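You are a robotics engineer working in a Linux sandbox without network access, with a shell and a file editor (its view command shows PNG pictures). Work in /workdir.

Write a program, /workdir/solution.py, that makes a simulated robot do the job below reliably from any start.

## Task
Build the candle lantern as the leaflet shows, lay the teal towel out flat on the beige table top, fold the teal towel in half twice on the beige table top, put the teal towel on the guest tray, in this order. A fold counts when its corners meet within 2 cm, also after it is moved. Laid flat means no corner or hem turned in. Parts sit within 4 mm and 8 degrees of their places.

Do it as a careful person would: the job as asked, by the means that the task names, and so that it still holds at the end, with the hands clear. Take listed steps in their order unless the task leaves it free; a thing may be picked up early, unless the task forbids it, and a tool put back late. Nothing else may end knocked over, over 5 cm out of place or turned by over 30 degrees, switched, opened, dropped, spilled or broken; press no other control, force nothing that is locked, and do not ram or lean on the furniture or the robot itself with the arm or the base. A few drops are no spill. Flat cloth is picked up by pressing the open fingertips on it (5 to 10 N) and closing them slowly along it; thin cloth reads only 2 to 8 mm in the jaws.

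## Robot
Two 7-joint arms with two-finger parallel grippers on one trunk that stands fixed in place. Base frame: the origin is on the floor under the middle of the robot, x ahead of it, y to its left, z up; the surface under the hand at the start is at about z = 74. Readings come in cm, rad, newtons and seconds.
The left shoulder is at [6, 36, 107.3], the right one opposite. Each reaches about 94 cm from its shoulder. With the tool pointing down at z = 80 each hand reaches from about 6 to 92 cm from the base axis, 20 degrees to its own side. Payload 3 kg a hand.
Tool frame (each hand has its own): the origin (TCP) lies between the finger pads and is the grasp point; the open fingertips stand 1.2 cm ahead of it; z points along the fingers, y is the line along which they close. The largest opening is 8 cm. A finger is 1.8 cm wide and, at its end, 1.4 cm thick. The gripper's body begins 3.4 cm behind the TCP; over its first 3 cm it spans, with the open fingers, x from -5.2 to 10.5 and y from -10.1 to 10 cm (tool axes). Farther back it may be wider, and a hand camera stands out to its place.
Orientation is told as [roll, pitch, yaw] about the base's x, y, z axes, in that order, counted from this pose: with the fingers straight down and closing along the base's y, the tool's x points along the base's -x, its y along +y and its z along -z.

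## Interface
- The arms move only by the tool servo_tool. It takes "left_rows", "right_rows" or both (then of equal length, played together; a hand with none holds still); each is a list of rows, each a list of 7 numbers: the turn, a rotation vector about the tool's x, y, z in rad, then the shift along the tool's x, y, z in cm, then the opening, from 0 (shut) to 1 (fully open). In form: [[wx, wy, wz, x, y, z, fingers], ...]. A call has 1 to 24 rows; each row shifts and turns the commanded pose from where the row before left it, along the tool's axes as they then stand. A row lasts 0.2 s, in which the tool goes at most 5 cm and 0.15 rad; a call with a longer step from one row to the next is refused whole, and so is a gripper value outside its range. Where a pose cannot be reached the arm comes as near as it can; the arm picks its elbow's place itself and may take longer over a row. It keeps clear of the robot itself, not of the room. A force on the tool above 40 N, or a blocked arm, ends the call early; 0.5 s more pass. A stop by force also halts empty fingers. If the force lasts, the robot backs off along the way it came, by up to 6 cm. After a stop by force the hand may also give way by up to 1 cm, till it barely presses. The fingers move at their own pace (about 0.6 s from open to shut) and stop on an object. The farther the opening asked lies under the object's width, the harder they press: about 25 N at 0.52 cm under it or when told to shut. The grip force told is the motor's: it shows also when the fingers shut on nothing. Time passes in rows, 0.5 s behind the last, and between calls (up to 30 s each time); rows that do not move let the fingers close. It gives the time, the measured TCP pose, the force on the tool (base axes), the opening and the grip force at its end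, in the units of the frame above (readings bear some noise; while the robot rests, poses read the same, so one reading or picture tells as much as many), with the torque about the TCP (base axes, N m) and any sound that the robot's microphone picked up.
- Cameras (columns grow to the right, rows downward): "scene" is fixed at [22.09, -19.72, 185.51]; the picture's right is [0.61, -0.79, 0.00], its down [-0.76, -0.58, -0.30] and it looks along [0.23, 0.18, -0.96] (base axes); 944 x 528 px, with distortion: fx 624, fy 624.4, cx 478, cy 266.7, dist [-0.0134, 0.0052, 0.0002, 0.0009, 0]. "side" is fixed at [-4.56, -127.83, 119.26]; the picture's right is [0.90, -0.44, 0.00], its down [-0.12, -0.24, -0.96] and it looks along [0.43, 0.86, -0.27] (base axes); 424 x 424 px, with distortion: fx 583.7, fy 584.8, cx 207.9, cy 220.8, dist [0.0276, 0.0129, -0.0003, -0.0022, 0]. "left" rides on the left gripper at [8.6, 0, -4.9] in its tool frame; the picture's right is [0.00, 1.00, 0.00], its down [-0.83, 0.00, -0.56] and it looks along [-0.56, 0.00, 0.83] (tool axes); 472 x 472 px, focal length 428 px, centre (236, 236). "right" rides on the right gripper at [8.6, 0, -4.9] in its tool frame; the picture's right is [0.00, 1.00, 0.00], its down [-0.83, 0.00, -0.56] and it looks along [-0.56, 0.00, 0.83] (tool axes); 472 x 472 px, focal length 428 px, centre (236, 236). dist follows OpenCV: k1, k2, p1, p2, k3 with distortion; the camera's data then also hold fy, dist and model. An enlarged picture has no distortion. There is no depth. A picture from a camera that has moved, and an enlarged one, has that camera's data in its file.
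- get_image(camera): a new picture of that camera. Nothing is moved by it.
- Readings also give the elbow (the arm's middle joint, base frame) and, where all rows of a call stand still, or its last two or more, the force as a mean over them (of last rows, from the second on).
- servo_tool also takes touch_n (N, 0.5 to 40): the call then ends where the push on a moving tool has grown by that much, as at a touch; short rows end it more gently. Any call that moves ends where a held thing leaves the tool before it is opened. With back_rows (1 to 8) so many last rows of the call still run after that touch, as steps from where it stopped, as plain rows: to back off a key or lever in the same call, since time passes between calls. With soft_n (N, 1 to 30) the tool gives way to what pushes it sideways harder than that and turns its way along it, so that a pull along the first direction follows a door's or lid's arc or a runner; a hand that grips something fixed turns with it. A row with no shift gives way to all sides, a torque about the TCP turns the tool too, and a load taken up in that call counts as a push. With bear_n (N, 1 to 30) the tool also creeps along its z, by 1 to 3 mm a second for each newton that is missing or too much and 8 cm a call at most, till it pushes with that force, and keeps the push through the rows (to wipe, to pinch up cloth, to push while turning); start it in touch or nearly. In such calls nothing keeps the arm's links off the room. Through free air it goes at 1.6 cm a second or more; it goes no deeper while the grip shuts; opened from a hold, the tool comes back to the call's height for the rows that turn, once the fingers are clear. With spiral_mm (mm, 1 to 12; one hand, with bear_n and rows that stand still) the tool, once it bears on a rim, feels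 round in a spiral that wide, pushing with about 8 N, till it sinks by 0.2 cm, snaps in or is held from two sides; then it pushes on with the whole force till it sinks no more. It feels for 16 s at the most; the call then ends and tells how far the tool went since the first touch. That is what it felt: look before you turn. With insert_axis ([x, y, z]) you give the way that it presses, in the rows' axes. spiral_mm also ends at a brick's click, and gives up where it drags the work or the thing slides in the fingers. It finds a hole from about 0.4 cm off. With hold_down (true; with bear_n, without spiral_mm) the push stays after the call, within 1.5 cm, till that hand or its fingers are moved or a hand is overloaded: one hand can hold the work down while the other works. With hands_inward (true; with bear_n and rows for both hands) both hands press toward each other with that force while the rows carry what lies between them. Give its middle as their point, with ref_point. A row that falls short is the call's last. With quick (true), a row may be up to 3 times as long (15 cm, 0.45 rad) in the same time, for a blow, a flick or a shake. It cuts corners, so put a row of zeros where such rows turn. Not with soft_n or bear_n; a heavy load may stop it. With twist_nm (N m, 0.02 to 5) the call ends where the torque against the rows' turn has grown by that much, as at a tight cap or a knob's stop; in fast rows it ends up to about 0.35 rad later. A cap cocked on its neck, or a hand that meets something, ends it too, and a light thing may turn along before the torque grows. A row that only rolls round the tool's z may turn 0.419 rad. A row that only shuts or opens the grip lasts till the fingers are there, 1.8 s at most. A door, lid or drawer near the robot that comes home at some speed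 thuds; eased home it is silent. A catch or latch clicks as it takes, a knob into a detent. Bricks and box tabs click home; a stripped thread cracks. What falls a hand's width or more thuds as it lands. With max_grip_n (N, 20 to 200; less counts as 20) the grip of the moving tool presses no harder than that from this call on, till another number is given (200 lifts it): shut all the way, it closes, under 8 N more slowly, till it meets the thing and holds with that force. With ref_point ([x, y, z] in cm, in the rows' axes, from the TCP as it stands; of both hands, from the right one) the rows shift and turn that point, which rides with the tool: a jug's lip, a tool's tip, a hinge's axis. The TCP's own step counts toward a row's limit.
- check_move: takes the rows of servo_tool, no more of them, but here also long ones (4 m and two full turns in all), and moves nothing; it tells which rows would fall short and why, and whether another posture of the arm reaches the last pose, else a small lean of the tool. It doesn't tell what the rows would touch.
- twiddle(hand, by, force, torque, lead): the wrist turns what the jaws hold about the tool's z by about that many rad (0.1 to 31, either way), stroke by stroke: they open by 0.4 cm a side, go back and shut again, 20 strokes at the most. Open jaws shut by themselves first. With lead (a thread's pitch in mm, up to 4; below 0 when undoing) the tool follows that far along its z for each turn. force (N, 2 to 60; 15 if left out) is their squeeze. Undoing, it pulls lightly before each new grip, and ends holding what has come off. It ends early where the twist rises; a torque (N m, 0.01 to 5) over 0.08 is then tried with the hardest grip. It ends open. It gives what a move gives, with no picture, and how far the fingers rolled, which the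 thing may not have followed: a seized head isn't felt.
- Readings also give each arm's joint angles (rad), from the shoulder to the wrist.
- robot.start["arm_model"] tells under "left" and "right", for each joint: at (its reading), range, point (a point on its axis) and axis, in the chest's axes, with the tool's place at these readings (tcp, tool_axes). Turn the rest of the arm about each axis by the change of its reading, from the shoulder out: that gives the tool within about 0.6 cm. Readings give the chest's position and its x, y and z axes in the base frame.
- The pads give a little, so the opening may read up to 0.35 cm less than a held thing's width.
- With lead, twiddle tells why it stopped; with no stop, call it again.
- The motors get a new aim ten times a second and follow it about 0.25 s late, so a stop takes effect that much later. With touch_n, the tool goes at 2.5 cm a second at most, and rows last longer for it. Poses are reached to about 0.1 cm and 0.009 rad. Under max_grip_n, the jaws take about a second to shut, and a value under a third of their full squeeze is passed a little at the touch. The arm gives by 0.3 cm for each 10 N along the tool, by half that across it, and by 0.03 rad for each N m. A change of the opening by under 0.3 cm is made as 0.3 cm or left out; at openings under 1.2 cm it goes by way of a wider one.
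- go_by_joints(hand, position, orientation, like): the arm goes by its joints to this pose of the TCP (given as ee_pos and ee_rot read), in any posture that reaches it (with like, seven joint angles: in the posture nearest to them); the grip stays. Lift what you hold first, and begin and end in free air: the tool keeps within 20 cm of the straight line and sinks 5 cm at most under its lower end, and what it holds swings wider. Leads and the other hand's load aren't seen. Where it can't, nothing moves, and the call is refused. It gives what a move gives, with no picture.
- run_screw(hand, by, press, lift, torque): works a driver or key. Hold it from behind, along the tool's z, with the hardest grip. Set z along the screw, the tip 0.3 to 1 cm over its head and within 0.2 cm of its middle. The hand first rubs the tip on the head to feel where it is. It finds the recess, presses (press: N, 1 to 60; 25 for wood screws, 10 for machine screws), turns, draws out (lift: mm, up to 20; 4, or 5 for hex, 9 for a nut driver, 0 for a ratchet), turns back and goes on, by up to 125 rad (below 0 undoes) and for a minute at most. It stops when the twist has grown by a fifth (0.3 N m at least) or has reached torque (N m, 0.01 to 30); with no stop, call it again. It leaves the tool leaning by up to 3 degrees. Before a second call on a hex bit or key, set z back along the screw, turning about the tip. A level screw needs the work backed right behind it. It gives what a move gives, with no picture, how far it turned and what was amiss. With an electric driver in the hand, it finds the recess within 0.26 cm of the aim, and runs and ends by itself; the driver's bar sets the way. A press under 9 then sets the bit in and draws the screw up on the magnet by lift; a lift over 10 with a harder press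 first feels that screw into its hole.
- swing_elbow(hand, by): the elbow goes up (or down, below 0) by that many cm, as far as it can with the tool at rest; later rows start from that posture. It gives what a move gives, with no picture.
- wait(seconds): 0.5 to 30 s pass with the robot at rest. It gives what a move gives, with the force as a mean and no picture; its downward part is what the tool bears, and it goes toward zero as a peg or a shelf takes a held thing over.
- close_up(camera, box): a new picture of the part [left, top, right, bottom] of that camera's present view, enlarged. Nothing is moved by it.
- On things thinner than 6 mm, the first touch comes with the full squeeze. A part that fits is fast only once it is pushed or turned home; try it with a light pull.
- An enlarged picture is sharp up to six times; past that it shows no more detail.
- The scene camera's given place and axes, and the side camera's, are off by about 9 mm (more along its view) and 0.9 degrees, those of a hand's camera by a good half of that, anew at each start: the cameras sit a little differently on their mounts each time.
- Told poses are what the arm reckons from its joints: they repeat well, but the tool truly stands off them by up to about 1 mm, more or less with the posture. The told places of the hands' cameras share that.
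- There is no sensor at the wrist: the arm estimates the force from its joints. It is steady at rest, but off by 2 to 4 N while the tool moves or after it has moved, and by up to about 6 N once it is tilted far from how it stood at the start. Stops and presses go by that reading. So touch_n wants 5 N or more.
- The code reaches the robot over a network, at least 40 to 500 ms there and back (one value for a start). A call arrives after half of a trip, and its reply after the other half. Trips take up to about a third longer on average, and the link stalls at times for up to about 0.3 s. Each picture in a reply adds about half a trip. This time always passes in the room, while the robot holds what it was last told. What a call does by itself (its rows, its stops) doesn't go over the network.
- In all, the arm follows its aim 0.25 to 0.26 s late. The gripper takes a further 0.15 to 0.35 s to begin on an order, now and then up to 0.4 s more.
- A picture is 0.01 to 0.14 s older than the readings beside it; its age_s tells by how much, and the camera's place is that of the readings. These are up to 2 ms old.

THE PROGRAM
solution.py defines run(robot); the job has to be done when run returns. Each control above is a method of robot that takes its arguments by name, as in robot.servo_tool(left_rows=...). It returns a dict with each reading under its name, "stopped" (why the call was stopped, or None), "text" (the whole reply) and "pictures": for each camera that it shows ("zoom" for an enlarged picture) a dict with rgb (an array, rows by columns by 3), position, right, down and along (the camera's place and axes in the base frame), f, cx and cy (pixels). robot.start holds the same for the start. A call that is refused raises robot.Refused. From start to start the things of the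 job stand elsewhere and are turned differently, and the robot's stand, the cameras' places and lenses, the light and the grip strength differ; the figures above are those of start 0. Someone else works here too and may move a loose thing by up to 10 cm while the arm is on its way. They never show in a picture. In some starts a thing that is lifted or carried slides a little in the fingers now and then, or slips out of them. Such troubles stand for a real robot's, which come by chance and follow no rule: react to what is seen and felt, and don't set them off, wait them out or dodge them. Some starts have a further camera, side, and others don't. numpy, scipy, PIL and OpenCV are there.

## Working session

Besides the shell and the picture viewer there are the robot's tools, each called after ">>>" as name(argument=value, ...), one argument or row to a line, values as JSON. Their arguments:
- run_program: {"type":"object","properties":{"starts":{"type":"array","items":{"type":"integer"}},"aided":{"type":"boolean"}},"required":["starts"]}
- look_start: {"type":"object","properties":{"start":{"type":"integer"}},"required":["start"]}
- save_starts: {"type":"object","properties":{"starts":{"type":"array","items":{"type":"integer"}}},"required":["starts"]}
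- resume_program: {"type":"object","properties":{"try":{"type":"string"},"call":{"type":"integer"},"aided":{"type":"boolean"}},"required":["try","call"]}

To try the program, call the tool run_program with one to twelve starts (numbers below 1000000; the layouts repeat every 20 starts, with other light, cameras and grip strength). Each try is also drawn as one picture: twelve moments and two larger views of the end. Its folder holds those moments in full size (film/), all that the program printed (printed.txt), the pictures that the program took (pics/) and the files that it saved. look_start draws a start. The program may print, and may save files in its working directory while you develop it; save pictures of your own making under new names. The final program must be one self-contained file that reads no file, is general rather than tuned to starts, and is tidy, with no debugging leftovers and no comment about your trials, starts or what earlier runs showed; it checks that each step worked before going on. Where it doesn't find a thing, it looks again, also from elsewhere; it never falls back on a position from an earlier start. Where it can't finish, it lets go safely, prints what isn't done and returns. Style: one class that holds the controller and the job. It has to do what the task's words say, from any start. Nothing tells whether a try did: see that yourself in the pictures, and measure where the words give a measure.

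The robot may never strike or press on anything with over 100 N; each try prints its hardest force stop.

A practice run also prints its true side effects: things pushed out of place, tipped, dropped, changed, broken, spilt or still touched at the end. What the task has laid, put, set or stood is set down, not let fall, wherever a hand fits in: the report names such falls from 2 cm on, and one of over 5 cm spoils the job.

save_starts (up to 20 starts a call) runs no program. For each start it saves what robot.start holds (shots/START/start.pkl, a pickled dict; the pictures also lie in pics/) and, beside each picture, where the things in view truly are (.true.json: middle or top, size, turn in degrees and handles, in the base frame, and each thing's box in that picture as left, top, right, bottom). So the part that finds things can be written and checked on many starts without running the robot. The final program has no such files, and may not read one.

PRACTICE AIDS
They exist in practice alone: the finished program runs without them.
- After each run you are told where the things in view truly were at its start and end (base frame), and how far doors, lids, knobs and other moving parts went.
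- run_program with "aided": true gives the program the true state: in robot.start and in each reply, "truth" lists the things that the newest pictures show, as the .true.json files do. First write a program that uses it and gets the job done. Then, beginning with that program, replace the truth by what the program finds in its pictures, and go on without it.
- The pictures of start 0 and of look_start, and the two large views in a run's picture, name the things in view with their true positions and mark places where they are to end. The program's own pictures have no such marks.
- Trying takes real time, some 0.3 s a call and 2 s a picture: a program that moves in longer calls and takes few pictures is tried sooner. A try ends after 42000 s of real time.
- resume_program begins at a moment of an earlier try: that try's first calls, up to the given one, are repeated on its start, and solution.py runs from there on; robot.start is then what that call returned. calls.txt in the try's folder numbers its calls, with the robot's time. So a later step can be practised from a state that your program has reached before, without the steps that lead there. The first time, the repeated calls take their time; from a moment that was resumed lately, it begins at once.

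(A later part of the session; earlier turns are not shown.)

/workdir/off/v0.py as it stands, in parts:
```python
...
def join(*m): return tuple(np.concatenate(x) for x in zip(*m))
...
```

```bash
cd /workdir && cat > tools/tg5.py <<'E'
import sys,glob,json,numpy as np
def D(L): L=np.array(L)[:,:2]; return max(np.linalg.norm(a-b) for a in L for b in L)
def g(v): return ' '.join(f'{x:.1f}' for x in np.ravel(v))
for run in sys.argv[1:]:
  for d in sorted(glob.glob(f'runs/{run}_start*')):
    tug=''
    for l in open(d+'/log.txt'):
        if l.startswith('Setback'): print('   ',l.strip()[:90])
        if not l.startswith('DATA'): continue
        r=json.loads(l[5:]); L=np.array(r['K'])[r['O']]; tag=r['tag']
        if tag=='flat': print(d[-3:],f"t{r['t']:.0f}",' '.join(f'{k}{r[k]}' for k in('end','extra','drift') if k in r),end=''); continue
        if tag=='half':
            u=(L[3]-L[0])[:2]; u/=np.linalg.norm(u); M=np.c_[u,[-u[1],u[0]]]
            print(' n',g((L[1]-L[0])[:2]@M),'f',g((L[2]-L[3])[:2]@M)); continue
        if 'u' in r: u=np.array(r['u']); M=np.c_[u,[-u[1],u[0]]]
        f=lambda L:' | '.join(g(q) for q in (np.array(L)[1:,:2]-np.array(L)[0,:2])@M)+f' z{np.array(L)[3,2]:.1f} D{D(L):.1f}'
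        if tag=='meas': print(f"  {'T' if r['floor'] else ' '} v{r['v']}",f(L),f"s{r['spread']:.1f}",tug); tug=''
        if tag=='tug': tug=f"<- k{r['skim']:.1f} "+' '.join(f'{k[:2]}{r[k]}' for k in('slant','m','drop','pull','press','lift') if k in r)+f" g{r['g']} zl{np.array(r['B'])[3,2]:.1f} L1 {g((L[0]-r['A'][0])[:2]@M)}"
        if tag=='done': print('    DONE',r['t'])
E
python3 tools/tg5.py 045
```

```text
141 t412 end5.16 extra0.1 drift0.0 n 1.8 0.9 f 1.8 -1.0
    Setback: the first fold is askew
141 t704 end5.15 extra0.28 drift0.15 n 1.4 0.9 f 1.4 -1.6
    v63 1.5 1.0 | -0.1 -0.0 | 3.0 1.1 z2.5 D3.3 s3.1 
    v64 1.4 0.9 | -0.0 0.2 | 2.6 0.7 z3.1 D2.6 s2.3 <- k2.1 sl0 m2.6 dr3.7 pu1.5 pr1 li3.0 g0.28 zl5.5 L1 0.3 0.1
    v65 1.4 0.9 | -0.1 0.2 | 2.3 0.9 z3.1 D2.5 s2.4 <- k1.9 sl0 m2.6 dr4.4 pu1.5 pr0 li2.2 g0.28 zl6.2 L1 0.2 0.2
    v66 1.5 0.8 | -0.0 0.1 | 1.7 1.2 z1.8 D2.1 s1.8 <- k2.1 sl0.06 m2.6 dr4.4 pu2.1 pr0 li2.2 g0.39 zl3.6 L1 0.4 0.3
  T v70 1.4 0.9 | -0.6 0.1 | 2.0 1.4 z2.3 D3.0 s2.5 
  T v71 1.5 1.0 | -0.6 0.1 | 1.9 1.5 z2.2 D2.9 s2.3 <- k2.0 sl0.06 m2.6 dr4.4 pu2.1 pr0 li2.2 g0.45 zl4.2 L1 0.1 0.3
  T v72 1.4 1.0 | -0.6 0.1 | 1.9 2.0 z2.4 D3.2 s2.4 <- k2.0 sl0.06 m3.3 dr3.7 pu1.5 pr0 li2.2 g0.42 zl4.3 L1 -0.3 -0.1
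  T v73 1.4 1.0 | -0.5 0.1 | 1.7 2.2 z2.9 D3.0 s2.1 <- k2.0 sl0.06 m2.6 dr3.7 pu1.5 pr0 li2.2 g0.31 zl4.6 L1 -0.1 -0.3
  T v74 1.4 1.0 | -0.5 0.1 | 2.0 2.4 z2.8 D3.4 s2.4 <- k1.9 sl0.06 m3.3 dr4.4 pu2.1 pr0 li2.2 g0.31 zl6.3 L1 -0.2 -0.1
  T v75 1.4 0.9 | -0.5 0.1 | 2.6 2.1 z2.5 D3.6 s3.0 <- k2.1 sl0 m2.6 dr4.4 pu1.5 pr0 li2.2 g0.08 zl2.5 L1 0.5 0.3
    Setback: the towel's corners lie 3.0 cm apart
142 t433 end5.2 extra0.32 drift0.08 n 0.0 0.9 f 0.1 0.6
    v55 0.0 0.9 | -0.4 1.3 | 1.6 0.6 z3.2 D2.1 s2.3 
    v56 -0.1 0.9 | -0.6 1.2 | 1.1 1.1 z3.3 D1.7 s1.8 <- k2.2 sl0 m2.6 dr4.4 pu2.1 pr0 li2.2 g0.39 zl6.4 L1 -0.9 -0.2
    v57 -0.1 0.8 | -0.7 1.1 | 0.9 1.3 z3.1 D1.6 s1.7 <- k2.0 sl0.06 m3.3 dr3.7 pu2.1 pr1 li3.0 g0.37 zl6.6 L1 -1.0 -0.2
  T v61 0.3 0.4 | 0.3 0.7 | 2.3 0.6 z3.7 D2.4 s2.1 
  T v62 0.3 0.4 | 0.3 0.8 | 2.1 0.8 z3.6 D2.2 s1.8 <- k2.1 sl0.06 m3.3 dr4.4 pu1.5 pr0 li3.0 g0.44 zl7.6 L1 0.5 0.2
  T v63 0.3 0.4 | 0.3 0.7 | 1.9 0.8 z3.6 D2.0 s1.6 <- k1.9 sl0 m2.6 dr4.4 pu1.5 pr0 li2.2 g0.44 zl5.9 L1 0.3 0.1
    DONE 635.6
    Setback: stopped in row 7 (right hand): the held thing left the tool; the commanded pose i
    Setback: the towel's hanging end was not found
    Setback: stopped in row 5 (right hand): the held thing left the tool; the commanded pose i
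    Setback: the towel's hanging end was not found
    Setback: stopped in row 4 (left hand): the held thing left the tool; the commanded pose is
143 t382 end5.19 extra0.08 drift0.51 n 0.1 0.8 f 0.1 0.9
    v55 0.1 0.7 | -0.2 1.2 | 2.5 0.5 z3.0 D2.8 s2.9 
    v56 0.1 0.8 | -0.2 1.3 | 3.5 0.8 z3.1 D3.7 s3.8 <- k2.0 sl0 m2.6 dr4.4 pu2.1 pr0 li2.2 g0.0 zl3.1 L1 0.5 0.2
    Setback: the towel's corners lie 3.8 cm apart
143 t892 end5.07 extra0.1 drift0.6 n -0.6 -0.3 f -0.7 0.6
    v80 -0.6 -0.3 | -0.4 0.9 | 2.3 0.4 z3.0 D3.0 s2.5 
    v81 -0.6 -0.2 | -0.4 0.9 | 1.2 0.8 z2.7 D2.1 s2.0 <- k1.9 sl0 m3.3 dr4.4 pu1.5 pr0 li2.2 g0.42 zl4.2 L1 -0.1 -0.1
    v82 -0.6 -0.2 | -0.5 0.9 | 1.1 0.9 z2.7 D2.0 s1.8 <- k2.2 sl0.06 m2.6 dr3.7 pu1.5 pr0 li3.0 g0.0 zl2.7 L1 0.1 0.1
    v83 -0.6 -0.3 | -0.5 0.9 | 1.3 1.0 z3.0 D2.3 s1.8 <- k1.9 sl0 m2.6 dr4.4 pu2.1 pr0 li3.0 g0.31 zl5.4 L1 -0.6 0.2
    v84 -0.6 -0.4 | -0.8 0.8 | 1.0 1.4 z2.4 D2.4 s1.6 <- k2.0 sl0.06 m3.3 dr4.4 pu1.5 pr1 li3.0 g0.43 zl4.0 L1 -1.5 -0.3
  T v88 -0.2 -0.5 | -0.0 0.8 | 1.7 1.2 z2.9 D2.6 s1.6 
  T v89 -0.1 -0.5 | -0.0 0.7 | 1.4 1.3 z3.5 D2.4 s1.8 <- k2.0 sl0 m3.3 dr3.7 pu2.1 pr1 li2.2 g0.3 zl5.9 L1 -0.4 -0.2
  T v90 -0.2 -0.4 | -0.0 0.9 | 0.7 1.1 z2.7 D1.8 s1.0 <- k2.0 sl0 m2.6 dr4.4 pu1.5 pr1 li2.2 g0.31 zl2.6 L1 -0.5 -0.2
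    DONE 1130.9
    Setback: stopped in row 9 (right hand): the held thing left the tool; the commanded pose i
    Setback: the candle is no longer where it was
144 t414 end5.01 extra0.01 drift0.48 n 0.3 1.0 f 1.8 2.6
    v59 0.3 0.9 | 0.7 1.1 | 3.6 0.3 z3.6 D3.6 s3.3 
    v60 0.3 0.9 | 0.2 1.1 | 2.2 0.9 z3.2 D2.3 s5.2 <- k1.9 sl0 m3.3 dr3.7 pu2.1 pr1 li2.2 g0.43 zl3.6 L1 -0.9 -0.4
    Setback: the towel's corners lie 5.2 cm apart
144 t742 end5.16 extra0.04 drift0.35 n 0.1 0.5 f 0.1 0.6
    v73 0.1 0.5 | -0.3 0.9 | 2.4 0.3 z2.9 D2.8 s2.6 
    v74 0.1 0.5 | -0.4 0.8 | 1.8 0.8 z3.3 D2.2 s2.1 <- k1.9 sl0.06 m2.6 dr3.7 pu1.5 pr1 li2.2 g0.29 zl5.3 L1 -0.3 -0.1
    v75 0.1 0.4 | -0.4 0.8 | 1.4 0.8 z3.2 D1.8 s1.8 <- k1.9 sl0.06 m3.3 dr4.4 pu2.1 pr0 li2.2 g0.31 zl6.0 L1 0.0 0.1
  T v79 0.5 0.0 | 0.2 0.5 | 2.1 0.4 z3.8 D2.2 s1.8 
  T v80 -0.0 -0.1 | -0.4 0.4 | 0.8 0.4 z3.7 D1.2 s1.1 <- k1.9 sl0.06 m3.3 dr3.7 pu2.1 pr1 li3.0 g0.36 zl6.9 L1 -0.5 -0.5
  T v81 0.2 0.1 | -0.2 0.5 | 0.9 0.5 z3.8 D1.1 s0.7 <- k2.0 sl0.06 m2.6 dr4.4 pu1.5 pr0 li2.2 g0.38 zl6.8 L1 -0.0 -0.1
    DONE 924.9
145 t393 end5.06 extra0.04 drift0.62 n 0.1 1.0 f 0.0 0.8
    v54 0.0 1.1 | -0.5 1.1 | 1.8 0.1 z3.1 D2.5 s2.5 
    v55 0.1 1.0 | -0.4 1.1 | 1.6 0.1 z3.0 D2.2 s2.5 <- k2.2 sl0 m2.6 dr3.7 pu1.5 pr0 li2.2 g0.24 zl3.9 L1 0.6 0.6
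    v56 0.1 1.0 | -0.4 1.0 | 1.0 0.8 z2.1 D1.4 s1.5 <- k1.9 sl0.06 m3.3 dr4.4 pu2.1 pr0 li3.0 g0.42 zl4.7 L1 -0.6 -0.1
  T v60 -0.1 1.1 | -0.4 1.2 | 1.4 1.1 z2.7 D1.8 s1.8 
  T v61 -0.2 1.0 | -0.3 1.1 | 1.1 1.2 z3.5 D1.6 s1.5 <- k1.9 sl0.06 m2.6 dr4.4 pu2.1 pr0 li2.2 g0.34 zl6.2 L1 0.2 -0.2
  T v62 -0.1 1.0 | -0.2 1.2 | 1.2 1.4 z3.5 D1.8 s1.4 <- k2.1 sl0.06 m2.6 dr4.4 pu1.5 pr0 li2.2 g0.33 zl5.6 L1 0.9 0.1
    DONE 591.2
145 t832 end5.21 extra0.44 drift0.27 n 0.0 0.6 f -0.2 0.4
    v78 0.1 0.6 | -1.1 -0.2 | 0.8 -0.6 z2.3 D1.9 s2.3 
    v79 0.1 0.5 | -1.1 -0.3 | 0.5 -0.1 z2.1 D1.6 s1.7 <- k2.1 sl0 m2.6 dr3.7 pu1.5 pr0 li2.2 g0.22 zl4.3 L1 0.4 0.3
    v80 0.1 0.6 | -1.1 -0.1 | 0.5 0.5 z2.1 D1.7 s1.5 <- k1.9 sl0.06 m2.6 dr4.4 pu2.1 pr0 li3.0 g0.29 zl5.0 L1 0.6 -0.1
  T v84 -0.1 0.4 | -0.9 -0.2 | 0.8 0.3 z2.7 D1.8 s1.7 
  T v85 -0.1 0.4 | -0.8 -0.1 | 1.0 0.5 z2.6 D2.0 s1.6 <- k2.1 sl0 m3.3 dr4.4 pu2.1 pr0 li3.0 g0.34 zl5.3 L1 0.4 -0.1
  T v86 -0.3 0.5 | -0.8 -0.2 | 0.7 0.1 z2.9 D1.6 s1.5 <- k2.0 sl0.06 m2.6 dr4.4 pu1.5 pr1 li2.2 g0.43 zl4.0 L1 -0.3 -0.1
    DONE 1025.6
147 t524 end5.25 extra0.37 drift0.59 n -0.4 0.1 f -0.7 0.2
    v57 -0.4 0.1 | -0.8 1.1 | 1.0 0.7 z2.3 D1.8 s1.9 
    v58 -0.4 0.1 | -0.7 1.0 | 0.2 0.5 z2.3 D1.2 s1.3 <- k2.1 sl0.06 m2.6 dr3.7 pu2.1 pr0 li3.0 g0.18 zl4.9 L1 0.5 0.1
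  T v62 -0.1 -0.0 | -0.2 1.1 | 1.2 0.9 z2.7 D1.6 s1.6 
  T v63 -0.2 -0.0 | -0.3 1.1 | 1.2 0.9 z2.6 D1.7 s1.2 <- k1.9 sl0.06 m3.3 dr4.4 pu2.1 pr0 li2.2 g0.51 zl4.3 L1 -0.7 -0.2
  T v64 -0.2 -0.0 | -0.4 1.0 | 1.6 1.1 z2.8 D2.1 s1.9 <- k2.0 sl0 m3.3 dr3.7 pu2.1 pr0 li3.0 g0.53 zl5.2 L1 -0.6 -0.1
  T v65 -0.2 -0.1 | -0.4 0.9 | 1.0 0.9 z2.7 D1.6 s1.4 <- k1.9 sl0 m3.3 dr4.4 pu1.5 pr0 li3.0 g0.46 zl6.0 L1 -0.2 -0.0
    DONE 742.1
    Setback: stopped in row 7 (right hand): the held thing left the tool; the commanded pose i
    Setback: stopped in row 5 (right hand): the held thing left the tool; the commanded pose i
    Setback: stopped in row 9 (left hand): the held thing left the tool; the commanded pose is
    Setback: the chimney is no longer where it was
    Setback: stopped in row 11 (left hand): the held thing left the tool; the commanded pose i
148 t613 end5.01 extra0.16 drift0.21 n 0.1 1.0 f -0.0 2.1
    v74 0.0 1.0 | -1.0 1.3 | 1.6 -1.1 z3.5 D3.5 s3.4 
    v75 0.0 1.0 | -1.1 1.2 | 0.9 0.8 z2.9 D2.0 s1.9 <- k2.1 sl0.06 m3.3 dr4.4 pu2.1 pr0 li3.0 g0.44 zl7.3 L1 -0.4 0.0
    v76 0.0 1.0 | -1.0 1.2 | 1.3 0.6 z3.5 D2.4 s2.3 <- k1.9 sl0 m2.6 dr4.4 pu2.1 pr0 li3.0 g0.39 zl6.6 L1 0.4 0.6
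    v77 0.0 1.0 | -1.1 1.1 | 0.9 0.8 z3.2 D2.0 s2.0 <- k2.0 sl0.06 m3.3 dr4.4 pu1.5 pr1 li3.0 g0.45 zl5.7 L1 -0.4 0.0
    v78 0.1 1.0 | -1.1 1.0 | 1.0 0.9 z3.4 D2.1 s1.7 <- k2.1 sl0.06 m2.6 dr4.4 pu1.5 pr1 li2.2 g0.37 zl5.2 L1 -0.2 0.1
  T v82 -0.1 1.1 | -0.8 1.2 | 1.5 1.0 z4.0 D2.4 s1.9 
  T v83 -0.2 1.0 | -0.8 1.2 | 1.1 1.0 z4.3 D2.0 s1.5 <- k2.0 sl0.06 m2.6 dr4.4 pu1.5 pr0 li3.0 g0.23 zl6.6 L1 0.8 0.1
  T v84 -0.2 1.0 | -0.8 1.2 | 1.2 1.5 z3.8 D2.1 s1.9 <- k2.0 sl0.06 m3.3 dr4.4 pu2.1 pr1 li2.2 g0.35 zl5.9 L1 -1.3 -0.5
  T v85 -0.2 1.0 | -0.8 1.2 | 0.5 1.0 z4.0 D1.5 s1.0 <- k2.0 sl0.06 m3.3 dr3.7 pu2.1 pr0 li2.2 g0.36 zl6.6 L1 0.3 0.1
    DONE 876.6
148 t1224 end5.01 extra0.4 drift0.19 n -0.1 1.0 f -0.3 0.4
151 t447 end5.18 extra0.17 drift0.42 n 0.3 1.1 f 0.4 1.0
    v54 0.3 1.1 | -1.1 0.8 | 1.8 0.2 z3.0 D3.0 s2.9 
    v55 0.2 1.1 | -1.1 0.9 | 1.4 1.2 z2.8 D2.5 s2.6 <- k1.9 sl0.06 m3.3 dr4.4 pu1.5 pr0 li2.2 g0.44 zl5.8 L1 -0.5 -0.2
    v56 0.2 1.1 | -1.1 0.8 | 1.1 0.8 z2.1 D2.2 s2.2 <- k2.1 sl0 m3.3 dr3.7 pu1.5 pr0 li3.0 g0.44 zl5.0 L1 -0.2 0.0
    v57 0.2 1.1 | -1.1 0.8 | 0.8 1.0 z2.1 D1.9 s1.9 <- k2.0 sl0 m3.3 dr3.7 pu2.1 pr0 li3.0 g0.42 zl4.8 L1 -0.7 -0.1
    v58 0.2 1.1 | -1.2 0.8 | 0.3 1.1 z2.1 D1.5 s1.5 <- k2.1 sl0.06 m2.6 dr3.7 pu2.1 pr0 li2.2 g0.47 zl2.9 L1 -0.2 0.0
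  T v62 0.6 0.8 | -0.7 0.7 | 1.3 0.8 z2.7 D2.0 s1.6 
  T v63 0.6 0.9 | -0.7 0.8 | 1.5 1.1 z2.7 D2.2 s2.2 <- k2.1 sl0 m3.3 dr3.7 pu1.5 pr0 li2.2 g0.31 zl3.2 L1 0.0 -0.4
  T v64 0.5 0.9 | -0.7 0.8 | 1.4 1.4 z2.8 D2.2 s2.2 <- k1.9 sl0 m2.6 dr4.4 pu2.1 pr0 li3.0 g0.0 zl2.8 L1 0.4 0.1
  T v65 0.6 0.8 | -0.7 0.7 | 1.5 1.2 z2.9 D2.2 s2.1 <- k2.0 sl0 m2.6 dr4.4 pu2.1 pr0 li2.2 g0.0 zl2.9 L1 0.0 0.1
  T v66 0.7 0.9 | -0.7 0.9 | 0.6 1.1 z3.4 D1.4 s1.3 <- k2.0 sl0.06 m2.6 dr3.7 pu2.1 pr0 li2.2 g0.26 zl4.7 L1 0.5 0.0
    DONE 735.5
    Setback: the cup is no longer where it was
    Setback: the chimney has slid in the fingers
153 t649 end5.13 extra0.37 drift0.67 n -0.4 0.7 f -0.5 0.5
    v74 -0.4 0.7 | -0.9 1.5 | 1.1 0.9 z2.1 D2.1 s2.1 
    v75 -0.3 0.7 | -0.8 1.5 | 0.7 1.3 z2.2 D1.7 s1.4 <- k2.0 sl0 m2.6 dr4.4 pu2.1 pr0 li2.2 g0.38 zl4.4 L1 0.0 0.0
  T v79 -0.5 0.4 | -0.5 1.2 | 1.1 0.9 z2.8 D1.7 s1.7 
  T v80 -0.5 0.3 | -0.5 1.1 | 0.9 0.5 z2.7 D1.5 s1.8 <- k2.1 sl0 m2.6 dr3.7 pu2.1 pr0 li2.2 g0.35 zl4.1 L1 -0.3 -0.3
  T v81 -0.5 0.3 | -0.5 1.1 | 1.2 1.1 z2.6 D1.9 s1.3 <- k2.1 sl0 m3.3 dr4.4 pu2.1 pr0 li2.2 g0.42 zl4.7 L1 -0.3 0.0
    DONE 832.4
    Setback: the candle is no longer where it was
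    Setback: stopped in row 6 (right hand): the held thing left the tool; the commanded pose i
154 t587 end5.02 extra0.01 drift0.25 n 0.1 0.3 f -0.2 0.4
    v70 0.0 0.2 | -1.2 -0.3 | 1.6 -0.6 z3.1 D2.8 s2.8 
    v71 0.1 0.3 | -1.1 -0.2 | 1.1 -1.0 z2.2 D2.3 s2.7 <- k2.1 sl0 m2.6 dr4.4 pu1.5 pr0 li2.2 g0.22 zl2.1 L1 0.1 0.1
    v72 0.0 0.4 | -1.2 -0.2 | 0.5 0.5 z2.3 D1.8 s1.8 <- k2.1 sl0 m3.3 dr3.7 pu1.5 pr0 li3.0 g0.41 zl4.8 L1 -0.3 -0.2
    v73 0.0 0.3 | -1.2 -0.3 | 0.4 -0.0 z2.7 D1.6 s1.6 <- k2.1 sl0 m3.3 dr3.7 pu1.5 pr0 li3.0 g0.41 zl5.3 L1 -0.1 0.1
  T v77 -0.1 0.3 | -1.3 -0.2 | 0.8 0.4 z3.0 D2.2 s2.1 
  T v78 -0.1 0.3 | -1.3 -0.1 | 0.0 0.4 z3.6 D1.4 s1.0 <- k1.9 sl0 m2.6 dr3.7 pu2.1 pr0 li3.0 g0.26 zl6.0 L1 0.6 0.1
    DONE 801.1
154 t1067 end5.24 extra0.45 drift0.5 n -0.3 1.1 f -0.1 0.8
    v95 -0.2 1.0 | -0.8 1.0 | 1.1 0.2 z2.4 D2.1 s2.4 
    v96 -0.1 0.9 | -0.8 1.0 | 1.2 -0.1 z2.3 D2.2 s2.2 <- k2.0 sl0.06 m2.6 dr4.4 pu2.1 pr0 li2.2 g0.0 zl2.3 L1 1.3 0.2
    v97 0.0 1.0 | -0.6 1.0 | 0.9 0.5 z2.4 D1.6 s1.6 <- k2.2 sl0 m2.6 dr3.7 pu2.1 pr0 li2.2 g0.37 zl4.4 L1 0.4 0.2
  T v101 -0.2 0.8 | -0.7 0.8 | 1.3 0.6 z2.8 D2.0 s2.1 
  T v102 -0.3 0.6 | 1.6 0.1 | 2.4 0.7 z3.7 D2.7 s2.4 <- k2.0 sl0 m3.3 dr3.7 pu1.5 pr1 li2.2 g0.85 zl3.9 L1 -0.3 0.0
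  T v103 -0.2 0.6 | 1.5 0.7 | 3.0 0.8 z4.9 D3.2 s3.2 <- k2.0 sl0.06 m3.3 dr3.7 pu1.5 pr0 li3.0 g0.7 zl8.9 L1 -0.2 0.1
  T v104 -0.2 0.6 | 1.2 0.8 | 3.0 0.8 z5.0 D3.2 s3.4 <- k1.9 sl0 m2.6 dr3.7 pu1.5 pr0 li2.2 g0.7 zl7.9 L1 -0.2 0.0
    Setback: the candle is no longer where it was
156 t629 end5.1 extra0.34 drift0.5 n 0.0 0.7 f 0.2 0.1
    v69 0.5 0.9 | -1.5 1.1 | 0.8 0.9 z2.2 D2.3 s2.4 
    v70 0.5 0.9 | -1.5 1.1 | 0.6 1.0 z2.2 D2.1 s2.2 <- k2.1 sl0 m2.6 dr3.7 pu1.5 pr0 li2.2 g0.29 zl4.6 L1 -0.2 -0.2
    v71 0.6 0.7 | -1.4 1.0 | 0.2 0.9 z2.4 D2.0 s1.3 <- k1.9 sl0 m2.6 dr3.7 pu1.5 pr1 li2.2 g0.45 zl4.0 L1 0.1 0.2
  T v75 0.7 0.6 | -1.2 0.9 | 0.9 1.1 z2.8 D2.1 s2.0 
  T v76 0.6 0.8 | -0.1 1.0 | 1.8 1.5 z3.3 D2.4 s1.7 <- k1.9 sl0.06 m3.3 dr4.4 pu1.5 pr0 li2.2 g0.84 zl4.6 L1 -0.6 -0.2
  T v77 0.6 0.7 | -0.7 1.0 | 1.2 1.1 z2.5 D1.9 s1.6 <- k2.1 sl0 m2.6 dr4.4 pu2.1 pr0 li3.0 g0.35 zl5.8 L1 0.9 0.5
    DONE 830.1
    Setback: stopped in row 9 (right hand): the force on the tool passed its limit at 40 N (th
    Setback: the towel's hanging end was not found
156 t1084 end5.08 extra0.09 drift0.12 n 0.4 0.6 f -0.3 0.5
    v97 0.1 0.6 | -1.2 0.0 | 0.3 -0.7 z2.2 D1.7 s2.3 
    v98 0.1 0.7 | -1.3 0.1 | -0.2 -0.3 z2.2 D1.5 s1.5 <- k2.0 sl0.06 m2.6 dr4.4 pu2.1 pr0 li3.0 g0.29 zl4.0 L1 0.2 0.6
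  T v102 0.3 0.6 | -1.5 -0.2 | -0.0 -0.2 z2.8 D1.9 s1.8 
  T v103 0.3 0.6 | -1.5 -0.2 | -0.4 0.3 z2.6 D1.9 s1.1 <- k2.0 sl0.06 m2.6 dr4.4 pu1.5 pr1 li3.0 g0.29 zl6.4 L1 -0.4 -0.1
  T v104 0.3 0.6 | -1.5 -0.3 | -0.4 0.1 z3.0 D2.0 s1.4 <- k2.1 sl0.06 m2.6 dr3.7 pu2.1 pr0 li2.2 g0.29 zl6.8 L1 -0.2 0.0
    DONE 1254.7
159 t411 end5.03 extra0.16 drift0.03 n -0.3 0.6 f -0.7 0.4
    Setback: stopped in row 1 (left hand): the arm was blocked (forearm on something outside);
159 t713 end5.2 extra0.32 drift0.52 n 0.2 0.5 f -0.2 0.4
    Setback: stopped in row 2 (left hand): the arm was blocked; the commanded pose is now the 
    Setback: stopped in row 14 (right hand): the held thing left the tool; the commanded pose 
159 t1078 end5.03 extra0.24 drift0.02 n -1.7 2.7 f -0.3 0.3
    Setback: stopped in row 1 (left hand): the arm was blocked; the commanded pose is now the 
```

```bash
cd /workdir && for s in 141 144 145 154 156 159; do echo "== $s"; grep -n -B2 -A1 '!! .*\(force\|blocked\)' runs/045_start$s/log.txt | grep -v DATA | cut -c1-250; done
```

```text
== 141
119-658s #296 lies_flat  -> False 
120-658s #296 long_edge  -> (cost=-69.40 turn=-0.05 outward=[-1.00 -0.05]) 
121:   !! #300 stopped in row 7 (left hand): the force on the tool passed its limit at 40 N (the readings are from after the 
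122-674s #302  pinch 4.4 3.3 -> () [57.4 23.4 0.3] [32.6 21.2 3.2] [35.4 -19.8 4.0] [60.6 -20.8 0.6] open 0.91 | L[33.2 19.5 77.2] g0.5 f[-1 2 -2] R[35.4 -18.8 77.4] g0.31 f[1 2 -0]
== 144
148-700s #340 lies_flat  -> False 
149-700s #340 long_edge  -> (cost=-66.98 turn=-0.07 outward=[-1.00 -0.07]) 
150:   !! #344 stopped in row 9 (left hand): the force on the tool passed its limit at 48 N (the readings are from after the 
151-713s #346  pinch 4.4 3.3 -> () [51.2 32.1 0.3] [24.0 29.5 2.4] [28.5 -14.1 2.4] [54.5 -12.6 0.9] open 0.92 | L[26.0 26.8 77.5] g0.41 f[-0 0 0] R[28.4 -12.0 77.2] g0.38 f[2 0 0]
== 145
155-793s #373 lies_flat  -> False 
156-793s #373 long_edge  -> (cost=-72.16 turn=0.04 outward=[-1.00 0.04]) 
157:   !! #377 stopped in row 4 (left hand): the force on the tool passed its limit at 40 N (the readings are from after the 
158:   !! #378 stopped in row 4 (left hand): the force on the tool passed its limit at 47 N (the readings are from after the 
159-807s #380  pinch 4.4 3.3 -> () [42.0 24.2 3.6] [68.4 24.4 0.3] [65.8 -20.2 0.3] [41.0 -17.8 2.2] open 0.94 | L[42.6 21.7 77.1] g0.33 f[0 -0 -1] R[41.1 -16.6 77.2] g0.33 f[2 -2 -1]
== 154
107-543s #257 lies_flat  -> False 
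108-543s #257 long_edge  -> (cost=-74.48 turn=-0.06 outward=[-1.00 -0.06]) 
109:   !! #261 stopped in row 9 (right hand): the force on the tool passed its limit at 53 N (the readings are from after the
110-558s #263  pinch 4.4 3.3 -> () [71.0 22.7 0.7] [46.0 20.4 2.1] [48.4 -21.2 3.9] [73.6 -21.6 0.7] open 0.9 | L[46.1 18.5 77.2] g0.37 f[1 2 1] R[48.3 -19.8 77.2] g0.44 f[0 -0 -1]
--
191-1018s #438 lies_flat  -> False 
192-1018s #438 long_edge  -> (cost=-74.72 turn=-0.02 outward=[-1.00 -0.02]) 
193:   !! #442 stopped in row 6 (right hand): the force on the tool passed its limit at 40 N (the readings are from after the
194:   !! #443 stopped in row 3 (right hand): the force on the tool passed its limit at 61 N (the readings are from after the
195-1034s #445  pinch 4.4 3.3 -> () [47.5 21.4 4.0] [73.5 23.5 0.3] [73.0 -21.2 0.7] [48.4 -20.4 2.7] open 0.93 | L[47.7 19.4 77.2] g0.37 f[1 -0 0] R[48.5 -19.1 77.1] g0.52 f[-0 -0 0]
== 156
169-836s #396 lies_flat  -> False 
170-836s #396 long_edge  -> None 
171:   !! #400 stopped in row 9 (right hand): the force on the tool passed its limit at 40 N (the readings are from after the
172-844s #400   pinch 5.0 -> RAISED stopped in row 9 (right hand): the force on the tool passed  [61.6 -32.0 1.3] [61.8 -30.7 2.1] [62.1 -32.6 2.5] [60.9 -31.5 1.1] open 0.26 | R[42.2 -34.8 77.5] g4.97 f[0 -1 0]
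== 159
89-464s #235  pinch 5.4 2.8 -> () [56.7 21.0 5.4] [31.3 21.9 1.5] [31.6 21.2 0.3] [55.8 20.8 2.0] open 0.46 | L[55.9 18.7 77.4] g0.71 f[2 2 -2] R[56.0 2.2 77.5] g0.88 f[-0 2 0]
90:   !! #236 stopped in row 1 (left hand): the arm was blocked (forearm on something outside); the commanded pose is now th
91-466s #236 second_fold  -> RAISED stopped in row 1 (left hand): the arm was blocked (forearm o 
--
100-516s #255  take_tip right -> 1.57 
101-540s #266  trail right -> (point=[50.60 0.20] inward=[-0.25 -0.97] angle=66.42) 
102:   !! #271 stopped in row 5 (left hand): the force on the tool passed its limit at 40 N (the readings are from after the 
103-   !! #272 stopped in row 10 (left hand): the held thing left the tool; the commanded pose is now the measured one
--
146-768s #356  pinch 5.4 2.8 -> () [56.1 20.8 1.9] [31.3 21.4 0.3] [31.4 21.9 1.3] [57.2 20.9 3.1] open 0.45 | L[56.0 18.3 77.5] g0.95 f[1 1 -3] R[55.9 2.1 77.5] g0.99 f[-0 2 1]
147:   !! #357 stopped in row 2 (left hand): the arm was blocked; the commanded pose is now the measured one
148-771s #357 second_fold  -> RAISED stopped in row 2 (left hand): the arm was blocked; the comma 
--
207-1129s #495  pinch 5.4 2.8 -> () [55.8 20.3 2.2] [33.1 19.1 0.2] [31.2 21.6 1.1] [56.0 20.5 3.4] open 0.43 | L[55.9 18.2 77.4] g0.71 f[-1 0 -2] R[55.7 1.9 77.4] g0.95 f[0 1 0]
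208:   !! #496 stopped in row 1 (left hand): the arm was blocked; the commanded pose is now the measured one
209-1132s #496 second_fold  -> RAISED stopped in row 1 (left hand): the arm was blocked; the comma 
```

```bash
cd /workdir && sed -n 76,96p runs/045_start159/log.txt | grep -v DATA | cut -c1-260; grep -E '^(22[4-9]|23[0-9]|35[3-8]) ' runs/045_start159/arm.txt | cut -c1-260; grep -E 'find_edges|find_leaflet' runs/045_start159/log.txt | cut -c1-200; echo; grep -h "second_fold\|'pinch'" runs/045_start14[1248]/arm.txt | grep -A1 -B3 second_fold | head -0; for s in 141 142 144 148; do grep -B1 -m2 -A0 "second_fold" runs/045_start$s/arm.txt | cut -c1-240; done
```

```text
395s #210  spread 39.0 27.6 3.6 -> None [58.3 21.9 0.6] [32.7 21.4 1.3] [32.9 -22.0 1.9] [58.5 -22.6 0.5] open 0.91 | L[32.6 19.4 76.4] g0.44 f[2 0 -0] R[32.7 -19.8 76.4] g0.48 f[-0 1 1]
397s #211   release 2.4 -> None [58.3 21.9 0.6] [34.0 21.6 3.9] [34.5 -21.5 1.8] [58.5 -22.6 0.5] open 0.94 | L[33.7 19.5 76.6] g2.45 f[1 1 -2] R[33.6 -19.8 76.6] g2.24 f[0 1 -0]
400s #212  turn_out 2.4 -> None [58.3 21.9 0.6] [29.5 22.0 1.1] [29.0 -21.7 1.0] [58.5 -22.6 0.5] open 0.99 | L[28.7 19.5 84.6] g2.45 f[1 0 -2] R[28.7 -19.7 84.6] g2.24 f[-1 -0 0]
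400s #212 spread_by_edge  -> None 
411s #217 look_at_towel  -> towel(area 1282 44.7x30.2 at [44.5 0.0] ax [0.01 1.00] tips [29 -22]101 [58 -22]106 [30 22]112 [58 22]115) v52 T [58.3 21.9 0.6] [29.5 22.0 1.1] [29.0 -21.7 1.0] [58.5 -22.6 0.5] open 0.99
411s #217 lies_flat  -> True 
430s #222  pinch 6.0 -> () [59.3 19.2 0.6] [29.8 20.0 1.0] [29.3 -19.3 0.7] [59.0 -20.1 0.5] open 0.9 | L[56.2 -0.1 77.2] g0.44 f[0 2 -2] R[32.8 0.5 77.3] g0.44 f[-0 1 0]
443s #226  release  -> None [59.9 21.3 1.2] [30.7 21.6 1.5] [31.0 21.0 0.3] [60.6 20.9 0.3] open 0.51 | L[57.1 1.2 77.2] g4.05 f[0 1 -1] R[33.9 1.1 77.2] g4.05 f[0 2 0]
451s #230  look_at_towel  -> towel(area 666 30.4x23.3 at [45.7 10.8] ax [-1.00 0.02] tips [31 -0]104 [60 -1]104 [31 22]115 [61 21]117) v53 T [59.9 21.3 1.2] [30.7 21.6 1.5] [31.0 21.0 0.3] [60.6 20.9 0.3] open 0.51
451s #230 first_fold  -> towel(area 666 30.4x23.3 at [45.7 10.8] ax [-1.00 0.02] tips [31 -0]104 [60 -1]104 [31 22]115 [61 21]117) 
464s #235  pinch 5.4 2.8 -> () [56.7 21.0 5.4] [31.3 21.9 1.5] [31.6 21.2 0.3] [55.8 20.8 2.0] open 0.46 | L[55.9 18.7 77.4] g0.71 f[2 2 -2] R[56.0 2.2 77.5] g0.88 f[-0 2 0]
   !! #236 stopped in row 1 (left hand): the arm was blocked (forearm on something outside); the commanded pose is now th
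466s #236 second_fold  -> RAISED stopped in row 1 (left hand): the arm was blocked (forearm o 
Setback: stopped in row 1 (left hand): the arm was blocked (forearm on something outside); the commanded pose is now the measured one
469s #238  raise_elbow  -> None [30.31, 36.79, 129.2]
487s #244  release  -> None [48.9 -7.6 0.3] [45.6 16.1 1.9] [45.0 15.7 0.3] [44.3 -5.4 0.3] open 0.33 | R[46.1 -12.0 78.2] g4.01 f[-0 -0 -2]
494s #247 let_go  -> None 
497s #249 look_at_towel  -> towel(area 463 32.1x19.8 at [48.0 -0.3] ax [-0.44 0.90] tips [47 -18]100 [46 16]114 [35 5]117 [57 -11]131 [36 1]142) v54 T [48.9 -7.6 0.3] [45.6 16.1 1.9] [45.0 15.7 0.3] [44.3 -5.3 0.3] open 0.36
224 436.6 ['first_fold'] [57.13, 30.9, 98.08] [19.81, 33.2, 136.81] [0.8, 0.5, -2.2] 0.44 [34.06, 31.07, 98.1] [0.5, -9.8, 126.01] [-0.5, 0.4, 1.6] 0.44 [0.187, 0.19, 0.024, 2.037, -0.337, 1.274, 0.368]
225 439.3 ['first_fold'] [57.08, 1.08, 76.96] [31.51, 22.4, 122.6] [0.3, 2.0, -0.3] 0.44 [33.98, 1.04, 76.96] [0.8, -10.72, 127.29] [-0.4, 2.4, 1.2] 0.44 [0.429, 0.833, 0.211, 1.6, -0.223, 1.061, 0.721]
226 442.6 ['release'] [57.06, 1.18, 77.21] [31.38, 22.62, 122.8] [0.2, 0.7, -1.0] 4.05 [33.93, 1.15, 77.16] [0.81, -10.79, 127.41] [0.4, 2.5, 0.4] 4.05 [0.422, 0.826, 0.215, 1.609, -0.218, 1.058, 0.712]
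227 444.0 ['first_fold'] [57.07, 1.2, 85.2] [29.21, 23.89, 126.89] [0.0, 1.1, -2.4] 4.05 [33.91, 1.09, 85.05] [0.2, -16.92, 133.1] [-0.3, 1.0, 0.1] 4.05 [0.408, 0.677, 0.236, 1.635, -0.187, 1.176, 0.695]
228 447.9 ['look_at_towel'] [57.86, 40.01, 118.05] [9.9, 36.5, 139.7] [0.9, 0.5, -1.9] 7.99 [33.91, 1.11, 85.05] [0.2, -16.8, 133.11] [0.0, 2.7, 1.2] 4.05 [-0.023, -0.136, -0.051, 1.943, -0.007, 1.332, -0.072]
229 450.6 ['look_at_towel'] [57.87, 40.05, 118.07] [9.9, 36.5, 139.7] [0.1, 1.2, -2.0] 7.99 [48.95, 10.98, 116.27] [18.21, -14.5, 128.7] [-1.3, 0.5, 0.8] 7.99 [-0.023, -0.136, -0.051, 1.943, -0.007, 1.332, -0.072]
231 454.7 ['second_fold'] [55.78, 18.61, 90.0] [19.59, 32.4, 136.8] [0.2, 0.3, -1.6] 5.41 [55.96, 2.39, 90.01] [16.18, -15.39, 130.49] [-0.3, 1.0, 1.4] 5.41 [0.195, 0.19, 0.106, 2.339, 0.403, 0.579, -1.6]
232 456.6 ['pinch'] [58.7, 18.85, 77.66] [29.8, 33.0, 129.5] [2.3, 2.0, -2.0] 5.41 [58.76, 2.22, 77.68] [22.08, -11.69, 122.12] [-0.4, 1.4, 0.8] 5.41 [0.047, 0.572, 0.225, 2.14, 0.304, 0.504, -1.587]
233 458.4 ['pinch'] [58.71, 18.75, 75.88] [30.91, 33.5, 128.3] [1.9, 1.6, -0.3] 5.41 [58.69, 2.17, 75.86] [22.59, -11.3, 120.9] [0.1, 2.0, 2.6] 5.41 [0.019, 0.621, 0.251, 2.122, 0.279, 0.48, -1.578]
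234 462.7 ['pinch'] [57.02, 18.71, 75.8] [30.99, 33.61, 128.2] [3.9, 2.4, 8.3] 0.78 [57.12, 2.18, 75.85] [23.29, -11.79, 120.82] [1.2, 0.5, 8.9] 1.22 [0.014, 0.627, 0.248, 2.091, 0.274, 0.628, -1.541]
235 464.4 ['pinch'] [55.85, 18.67, 77.37] [29.7, 33.81, 129.59] [1.7, 1.5, -2.1] 0.71 [55.97, 2.25, 77.47] [22.22, -11.99, 122.3] [-0.4, 1.9, 0.1] 0.88 [0.005, 0.569, 0.262, 2.142, 0.283, 0.642, -1.539]
236 466.5 ['second_fold'] [55.85, 18.65, 77.53] [31.51, 50.41, 121.8] [1.0, 1.7, -0.5] 0.71 [55.98, 2.32, 77.55] [22.2, -12.0, 122.41] [-0.1, 0.5, 1.5] 0.88 [-0.749, 0.955, 0.969, 2.11, -0.721, 0.771, -0.866]
237 467.7 ['let_go'] [55.83, 18.66, 77.58] [31.51, 50.5, 121.78] [0.0, 1.9, -1.3] 3.74 [55.96, 2.27, 77.51] [22.22, -11.9, 122.4] [-0.6, 1.7, 2.0] 0.88 [-0.752, 0.955, 0.97, 2.11, -0.716, 0.773, -0.873]
238 469.4 ['raise_elbow'] [55.93, 18.73, 77.51] [30.31, 36.79, 129.2] [0.3, 1.3, -1.2] 3.74 [55.96, 2.31, 77.51] [22.2, -12.01, 122.39] [0.9, 1.7, -0.1] 0.88 [-0.175, 0.6, 0.429, 2.147, 0.094, 0.627, -1.407]
239 473.9 ['let_go'] [57.78, 40.25, 117.95] [10.01, 34.8, 139.72] [1.6, -0.2, -2.3] 7.99 [55.95, 2.33, 77.51] [22.19, -11.9, 122.3] [-0.3, 0.7, 1.3] 0.88 [-0.466, -0.147, 0.358, 1.946, 0.056, 1.332, -0.12]
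353 761.1 ['pinch'] [58.92, 18.48, 77.65] [30.49, 35.51, 128.91] [0.7, 1.1, -1.2] 5.37 [58.78, 1.94, 77.64] [20.0, -9.3, 119.79] [-0.7, 0.3, 1.1] 5.37 [-0.099, 0.604, 0.363, 2.129, 0.129, 0.499, -1.473]
354 762.9 ['pinch'] [58.92, 18.4, 75.94] [31.39, 35.4, 127.92] [-0.3, 2.0, -1.8] 5.37 [58.76, 1.97, 75.87] [20.4, -9.0, 118.82] [-0.2, 1.5, 2.1] 5.37 [-0.089, 0.646, 0.354, 2.117, 0.119, 0.471, -1.471]
355 766.5 ['pinch'] [57.23, 18.42, 75.83] [31.6, 35.7, 127.6] [3.3, 1.3, 6.1] 0.99 [57.1, 2.02, 75.81] [21.21, -9.52, 118.9] [5.3, 0.8, 7.7] 1.09 [-0.105, 0.656, 0.363, 2.077, 0.133, 0.639, -1.452]
356 767.7 ['pinch'] [56.05, 18.33, 77.47] [30.3, 35.79, 129.09] [1.2, 1.4, -3.2] 0.95 [55.86, 2.12, 77.47] [19.99, -9.61, 120.38] [-0.2, 2.3, 0.7] 0.99 [-0.119, 0.597, 0.382, 2.129, 0.15, 0.646, -1.45]
357 771.1 ['second_fold'] [56.11, 17.21, 78.14] [32.0, 49.81, 121.6] [0.8, 1.3, -1.6] 0.95 [55.8, 2.18, 77.47] [19.99, -9.61, 120.38] [-0.7, 0.6, 0.0] 0.95 [-0.724, 0.965, 0.986, 2.084, -0.717, 0.805, -0.871]
358 772.2 ['let_go'] [56.1, 17.2, 78.14] [32.0, 49.81, 121.6] [0.8, 1.2, -1.5] 3.94 [55.8, 2.18, 77.47] [19.99, -9.61, 120.38] [-0.7, 0.6, 0.0] 0.95 [-0.724, 0.965, 0.986, 2.084, -0.717, 0.805, -0.871]
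4s #4  find_edges  -> None near 27.8 wall 55.0 T[63.4, -9.0, 74.0]
11s #12  find_edges  -> None near 27.8 wall 55.2 T[63.4, -9.0, 74.0]
13s #14  find_leaflet 0.6 -> None (foot=[68.40 2.00] back=[0.98 -0.21])T[77.7, -0.1, 87.3] tilt 0 yaw -102.0

326 748.8 ['look_at_towel'] [58.01, 40.7, 117.86] [10.19, 36.72, 139.7] [0.5, 1.2, -2.6] 8.01 [51.11, -0.11, 116.25] [23.6, -31.79, 134.49] [0.4, -0.7, -0.6] 7.95 [0.007, -0.126, -0.091, 1.934, -0.01, 1.339, -0.082]
328 752.2 ['second_fold'] [59.29, 5.95, 90.06] [24.18, 29.2, 133.49] [0.5, 2.9, -3.7] 5.4 [58.44, -9.12, 89.89] [27.9, -41.7, 130.9] [-0.4, 1.4, -1.0] 5.35 [0.265, 0.386, 0.222, 2.065, 0.253, 0.607, -1.346]
--
332 760.6 ['pinch'] [59.08, 6.14, 77.23] [31.9, 28.21, 125.6] [2.1, -0.5, -2.7] 0.78 [58.39, -9.62, 77.5] [34.6, -41.9, 121.9] [1.3, 1.2, -0.7] 0.56 [0.218, 0.728, 0.244, 1.848, 0.248, 0.737, -1.37]
333 763.6 ['second_fold'] [39.39, 7.16, 78.04] [23.79, 28.32, 133.59] [-0.7, 0.4, -1.9] 0.76 [39.03, -8.64, 78.05] [26.58, -33.7, 132.49] [2.6, 2.3, 5.6] 0.53 [0.199, 0.401, 0.511, 2.615, 0.511, 0.026, -1.459]
233 472.0 ['look_at_towel'] [57.91, 42.0, 117.92] [10.33, 36.1, 139.69] [-1.0, 1.2, 0.9] 7.96 [44.58, 6.45, 116.02] [13.99, -20.99, 135.2] [0.8, 1.0, 1.7] 7.96 [-0.218, -0.126, 0.098, 1.934, 0.014, 1.333, -0.127]
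235 476.2 ['second_fold'] [51.52, 13.69, 90.03] [17.8, 32.0, 137.5] [-1.2, 0.0, 1.0] 5.36 [51.19, -1.98, 90.11] [15.7, -21.9, 135.1] [0.1, 1.9, 0.0] 5.36 [0.14, 0.14, 0.286, 2.428, 0.391, 0.511, -1.497]
--
239 485.6 ['pinch'] [51.42, 13.95, 77.55] [28.41, 32.2, 130.81] [-1.1, -1.3, 0.6] 0.97 [51.09, -2.24, 77.49] [22.42, -16.6, 127.79] [-0.7, 1.3, -0.4] 1.29 [0.054, 0.524, 0.321, 2.243, 0.305, 0.572, -1.477]
240 490.1 ['second_fold'] [31.62, 14.51, 77.96] [27.11, 47.21, 129.61] [-0.8, -1.5, 2.3] 0.95 [31.72, -2.05, 78.02] [13.0, -18.39, 133.91] [0.8, 1.4, 0.4] 0.77 [-0.771, 0.648, 0.942, 2.745, -1.695, 0.265, 0.161]
241 452.9 ['look_at_towel'] [57.99, 42.04, 118.04] [10.19, 36.71, 139.7] [-0.3, 1.6, 0.2] 7.99 [46.12, 0.88, 116.21] [25.28, -36.91, 133.6] [-0.7, -2.2, 1.6] 7.99 [-0.044, -0.124, -0.068, 1.93, -0.009, 1.335, -0.112]
243 456.4 ['second_fold'] [52.83, 7.99, 89.96] [19.69, 29.89, 136.3] [0.2, 3.0, -1.2] 5.4 [52.97, -7.44, 89.92] [30.59, -52.0, 121.61] [1.3, -0.4, 0.9] 5.4 [0.305, 0.223, 0.209, 2.316, 0.351, 0.503, -1.342]
--
247 465.1 ['pinch'] [52.78, 8.36, 77.34] [28.9, 28.39, 129.39] [1.8, -0.6, -1.4] 0.98 [53.17, -7.78, 77.58] [34.8, -49.7, 114.31] [0.8, -1.2, 1.2] 1.2 [0.243, 0.579, 0.23, 2.124, 0.368, 0.595, -1.395]
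248 468.1 ['second_fold'] [32.82, 8.41, 77.91] [23.1, 28.2, 133.99] [0.0, 1.3, 0.5] 1.01 [33.14, -7.73, 78.04] [31.29, -49.81, 122.6] [1.2, -0.5, 2.0] 1.2 [0.12, 0.405, 0.77, 2.719, 1.025, -0.136, -1.765]
305 652.2 ['look_at_towel'] [58.11, 42.09, 118.0] [10.29, 36.9, 139.71] [-2.0, -2.0, -2.1] 8.0 [45.59, 1.11, 116.11] [23.09, -35.51, 135.11] [-0.9, -0.8, 0.8] 8.0 [-0.014, -0.124, -0.096, 1.93, -0.01, 1.33, -0.115]
307 656.1 ['second_fold'] [52.37, 8.06, 89.99] [19.28, 29.8, 136.5] [-0.2, -0.8, 0.5] 5.4 [52.53, -7.09, 89.94] [29.39, -48.99, 126.09] [-1.4, 0.3, 0.5] 5.4 [0.335, 0.213, 0.182, 2.327, 0.374, 0.513, -1.361]
--
311 665.5 ['pinch'] [52.19, 8.28, 77.4] [28.5, 28.2, 129.58] [0.0, -0.4, -1.3] 0.82 [52.5, -7.41, 77.49] [34.8, -47.3, 117.89] [-1.0, 0.0, 0.0] 1.32 [0.257, 0.567, 0.222, 2.142, 0.405, 0.59, -1.428]
312 668.6 ['second_fold'] [32.43, 8.58, 78.04] [22.39, 27.7, 134.29] [-0.6, -0.1, -0.6] 0.81 [32.67, -7.51, 78.05] [30.2, -42.7, 128.21] [-0.3, 0.1, 2.6] 1.31 [0.159, 0.386, 0.749, 2.709, 1.127, -0.108, -1.848]
```

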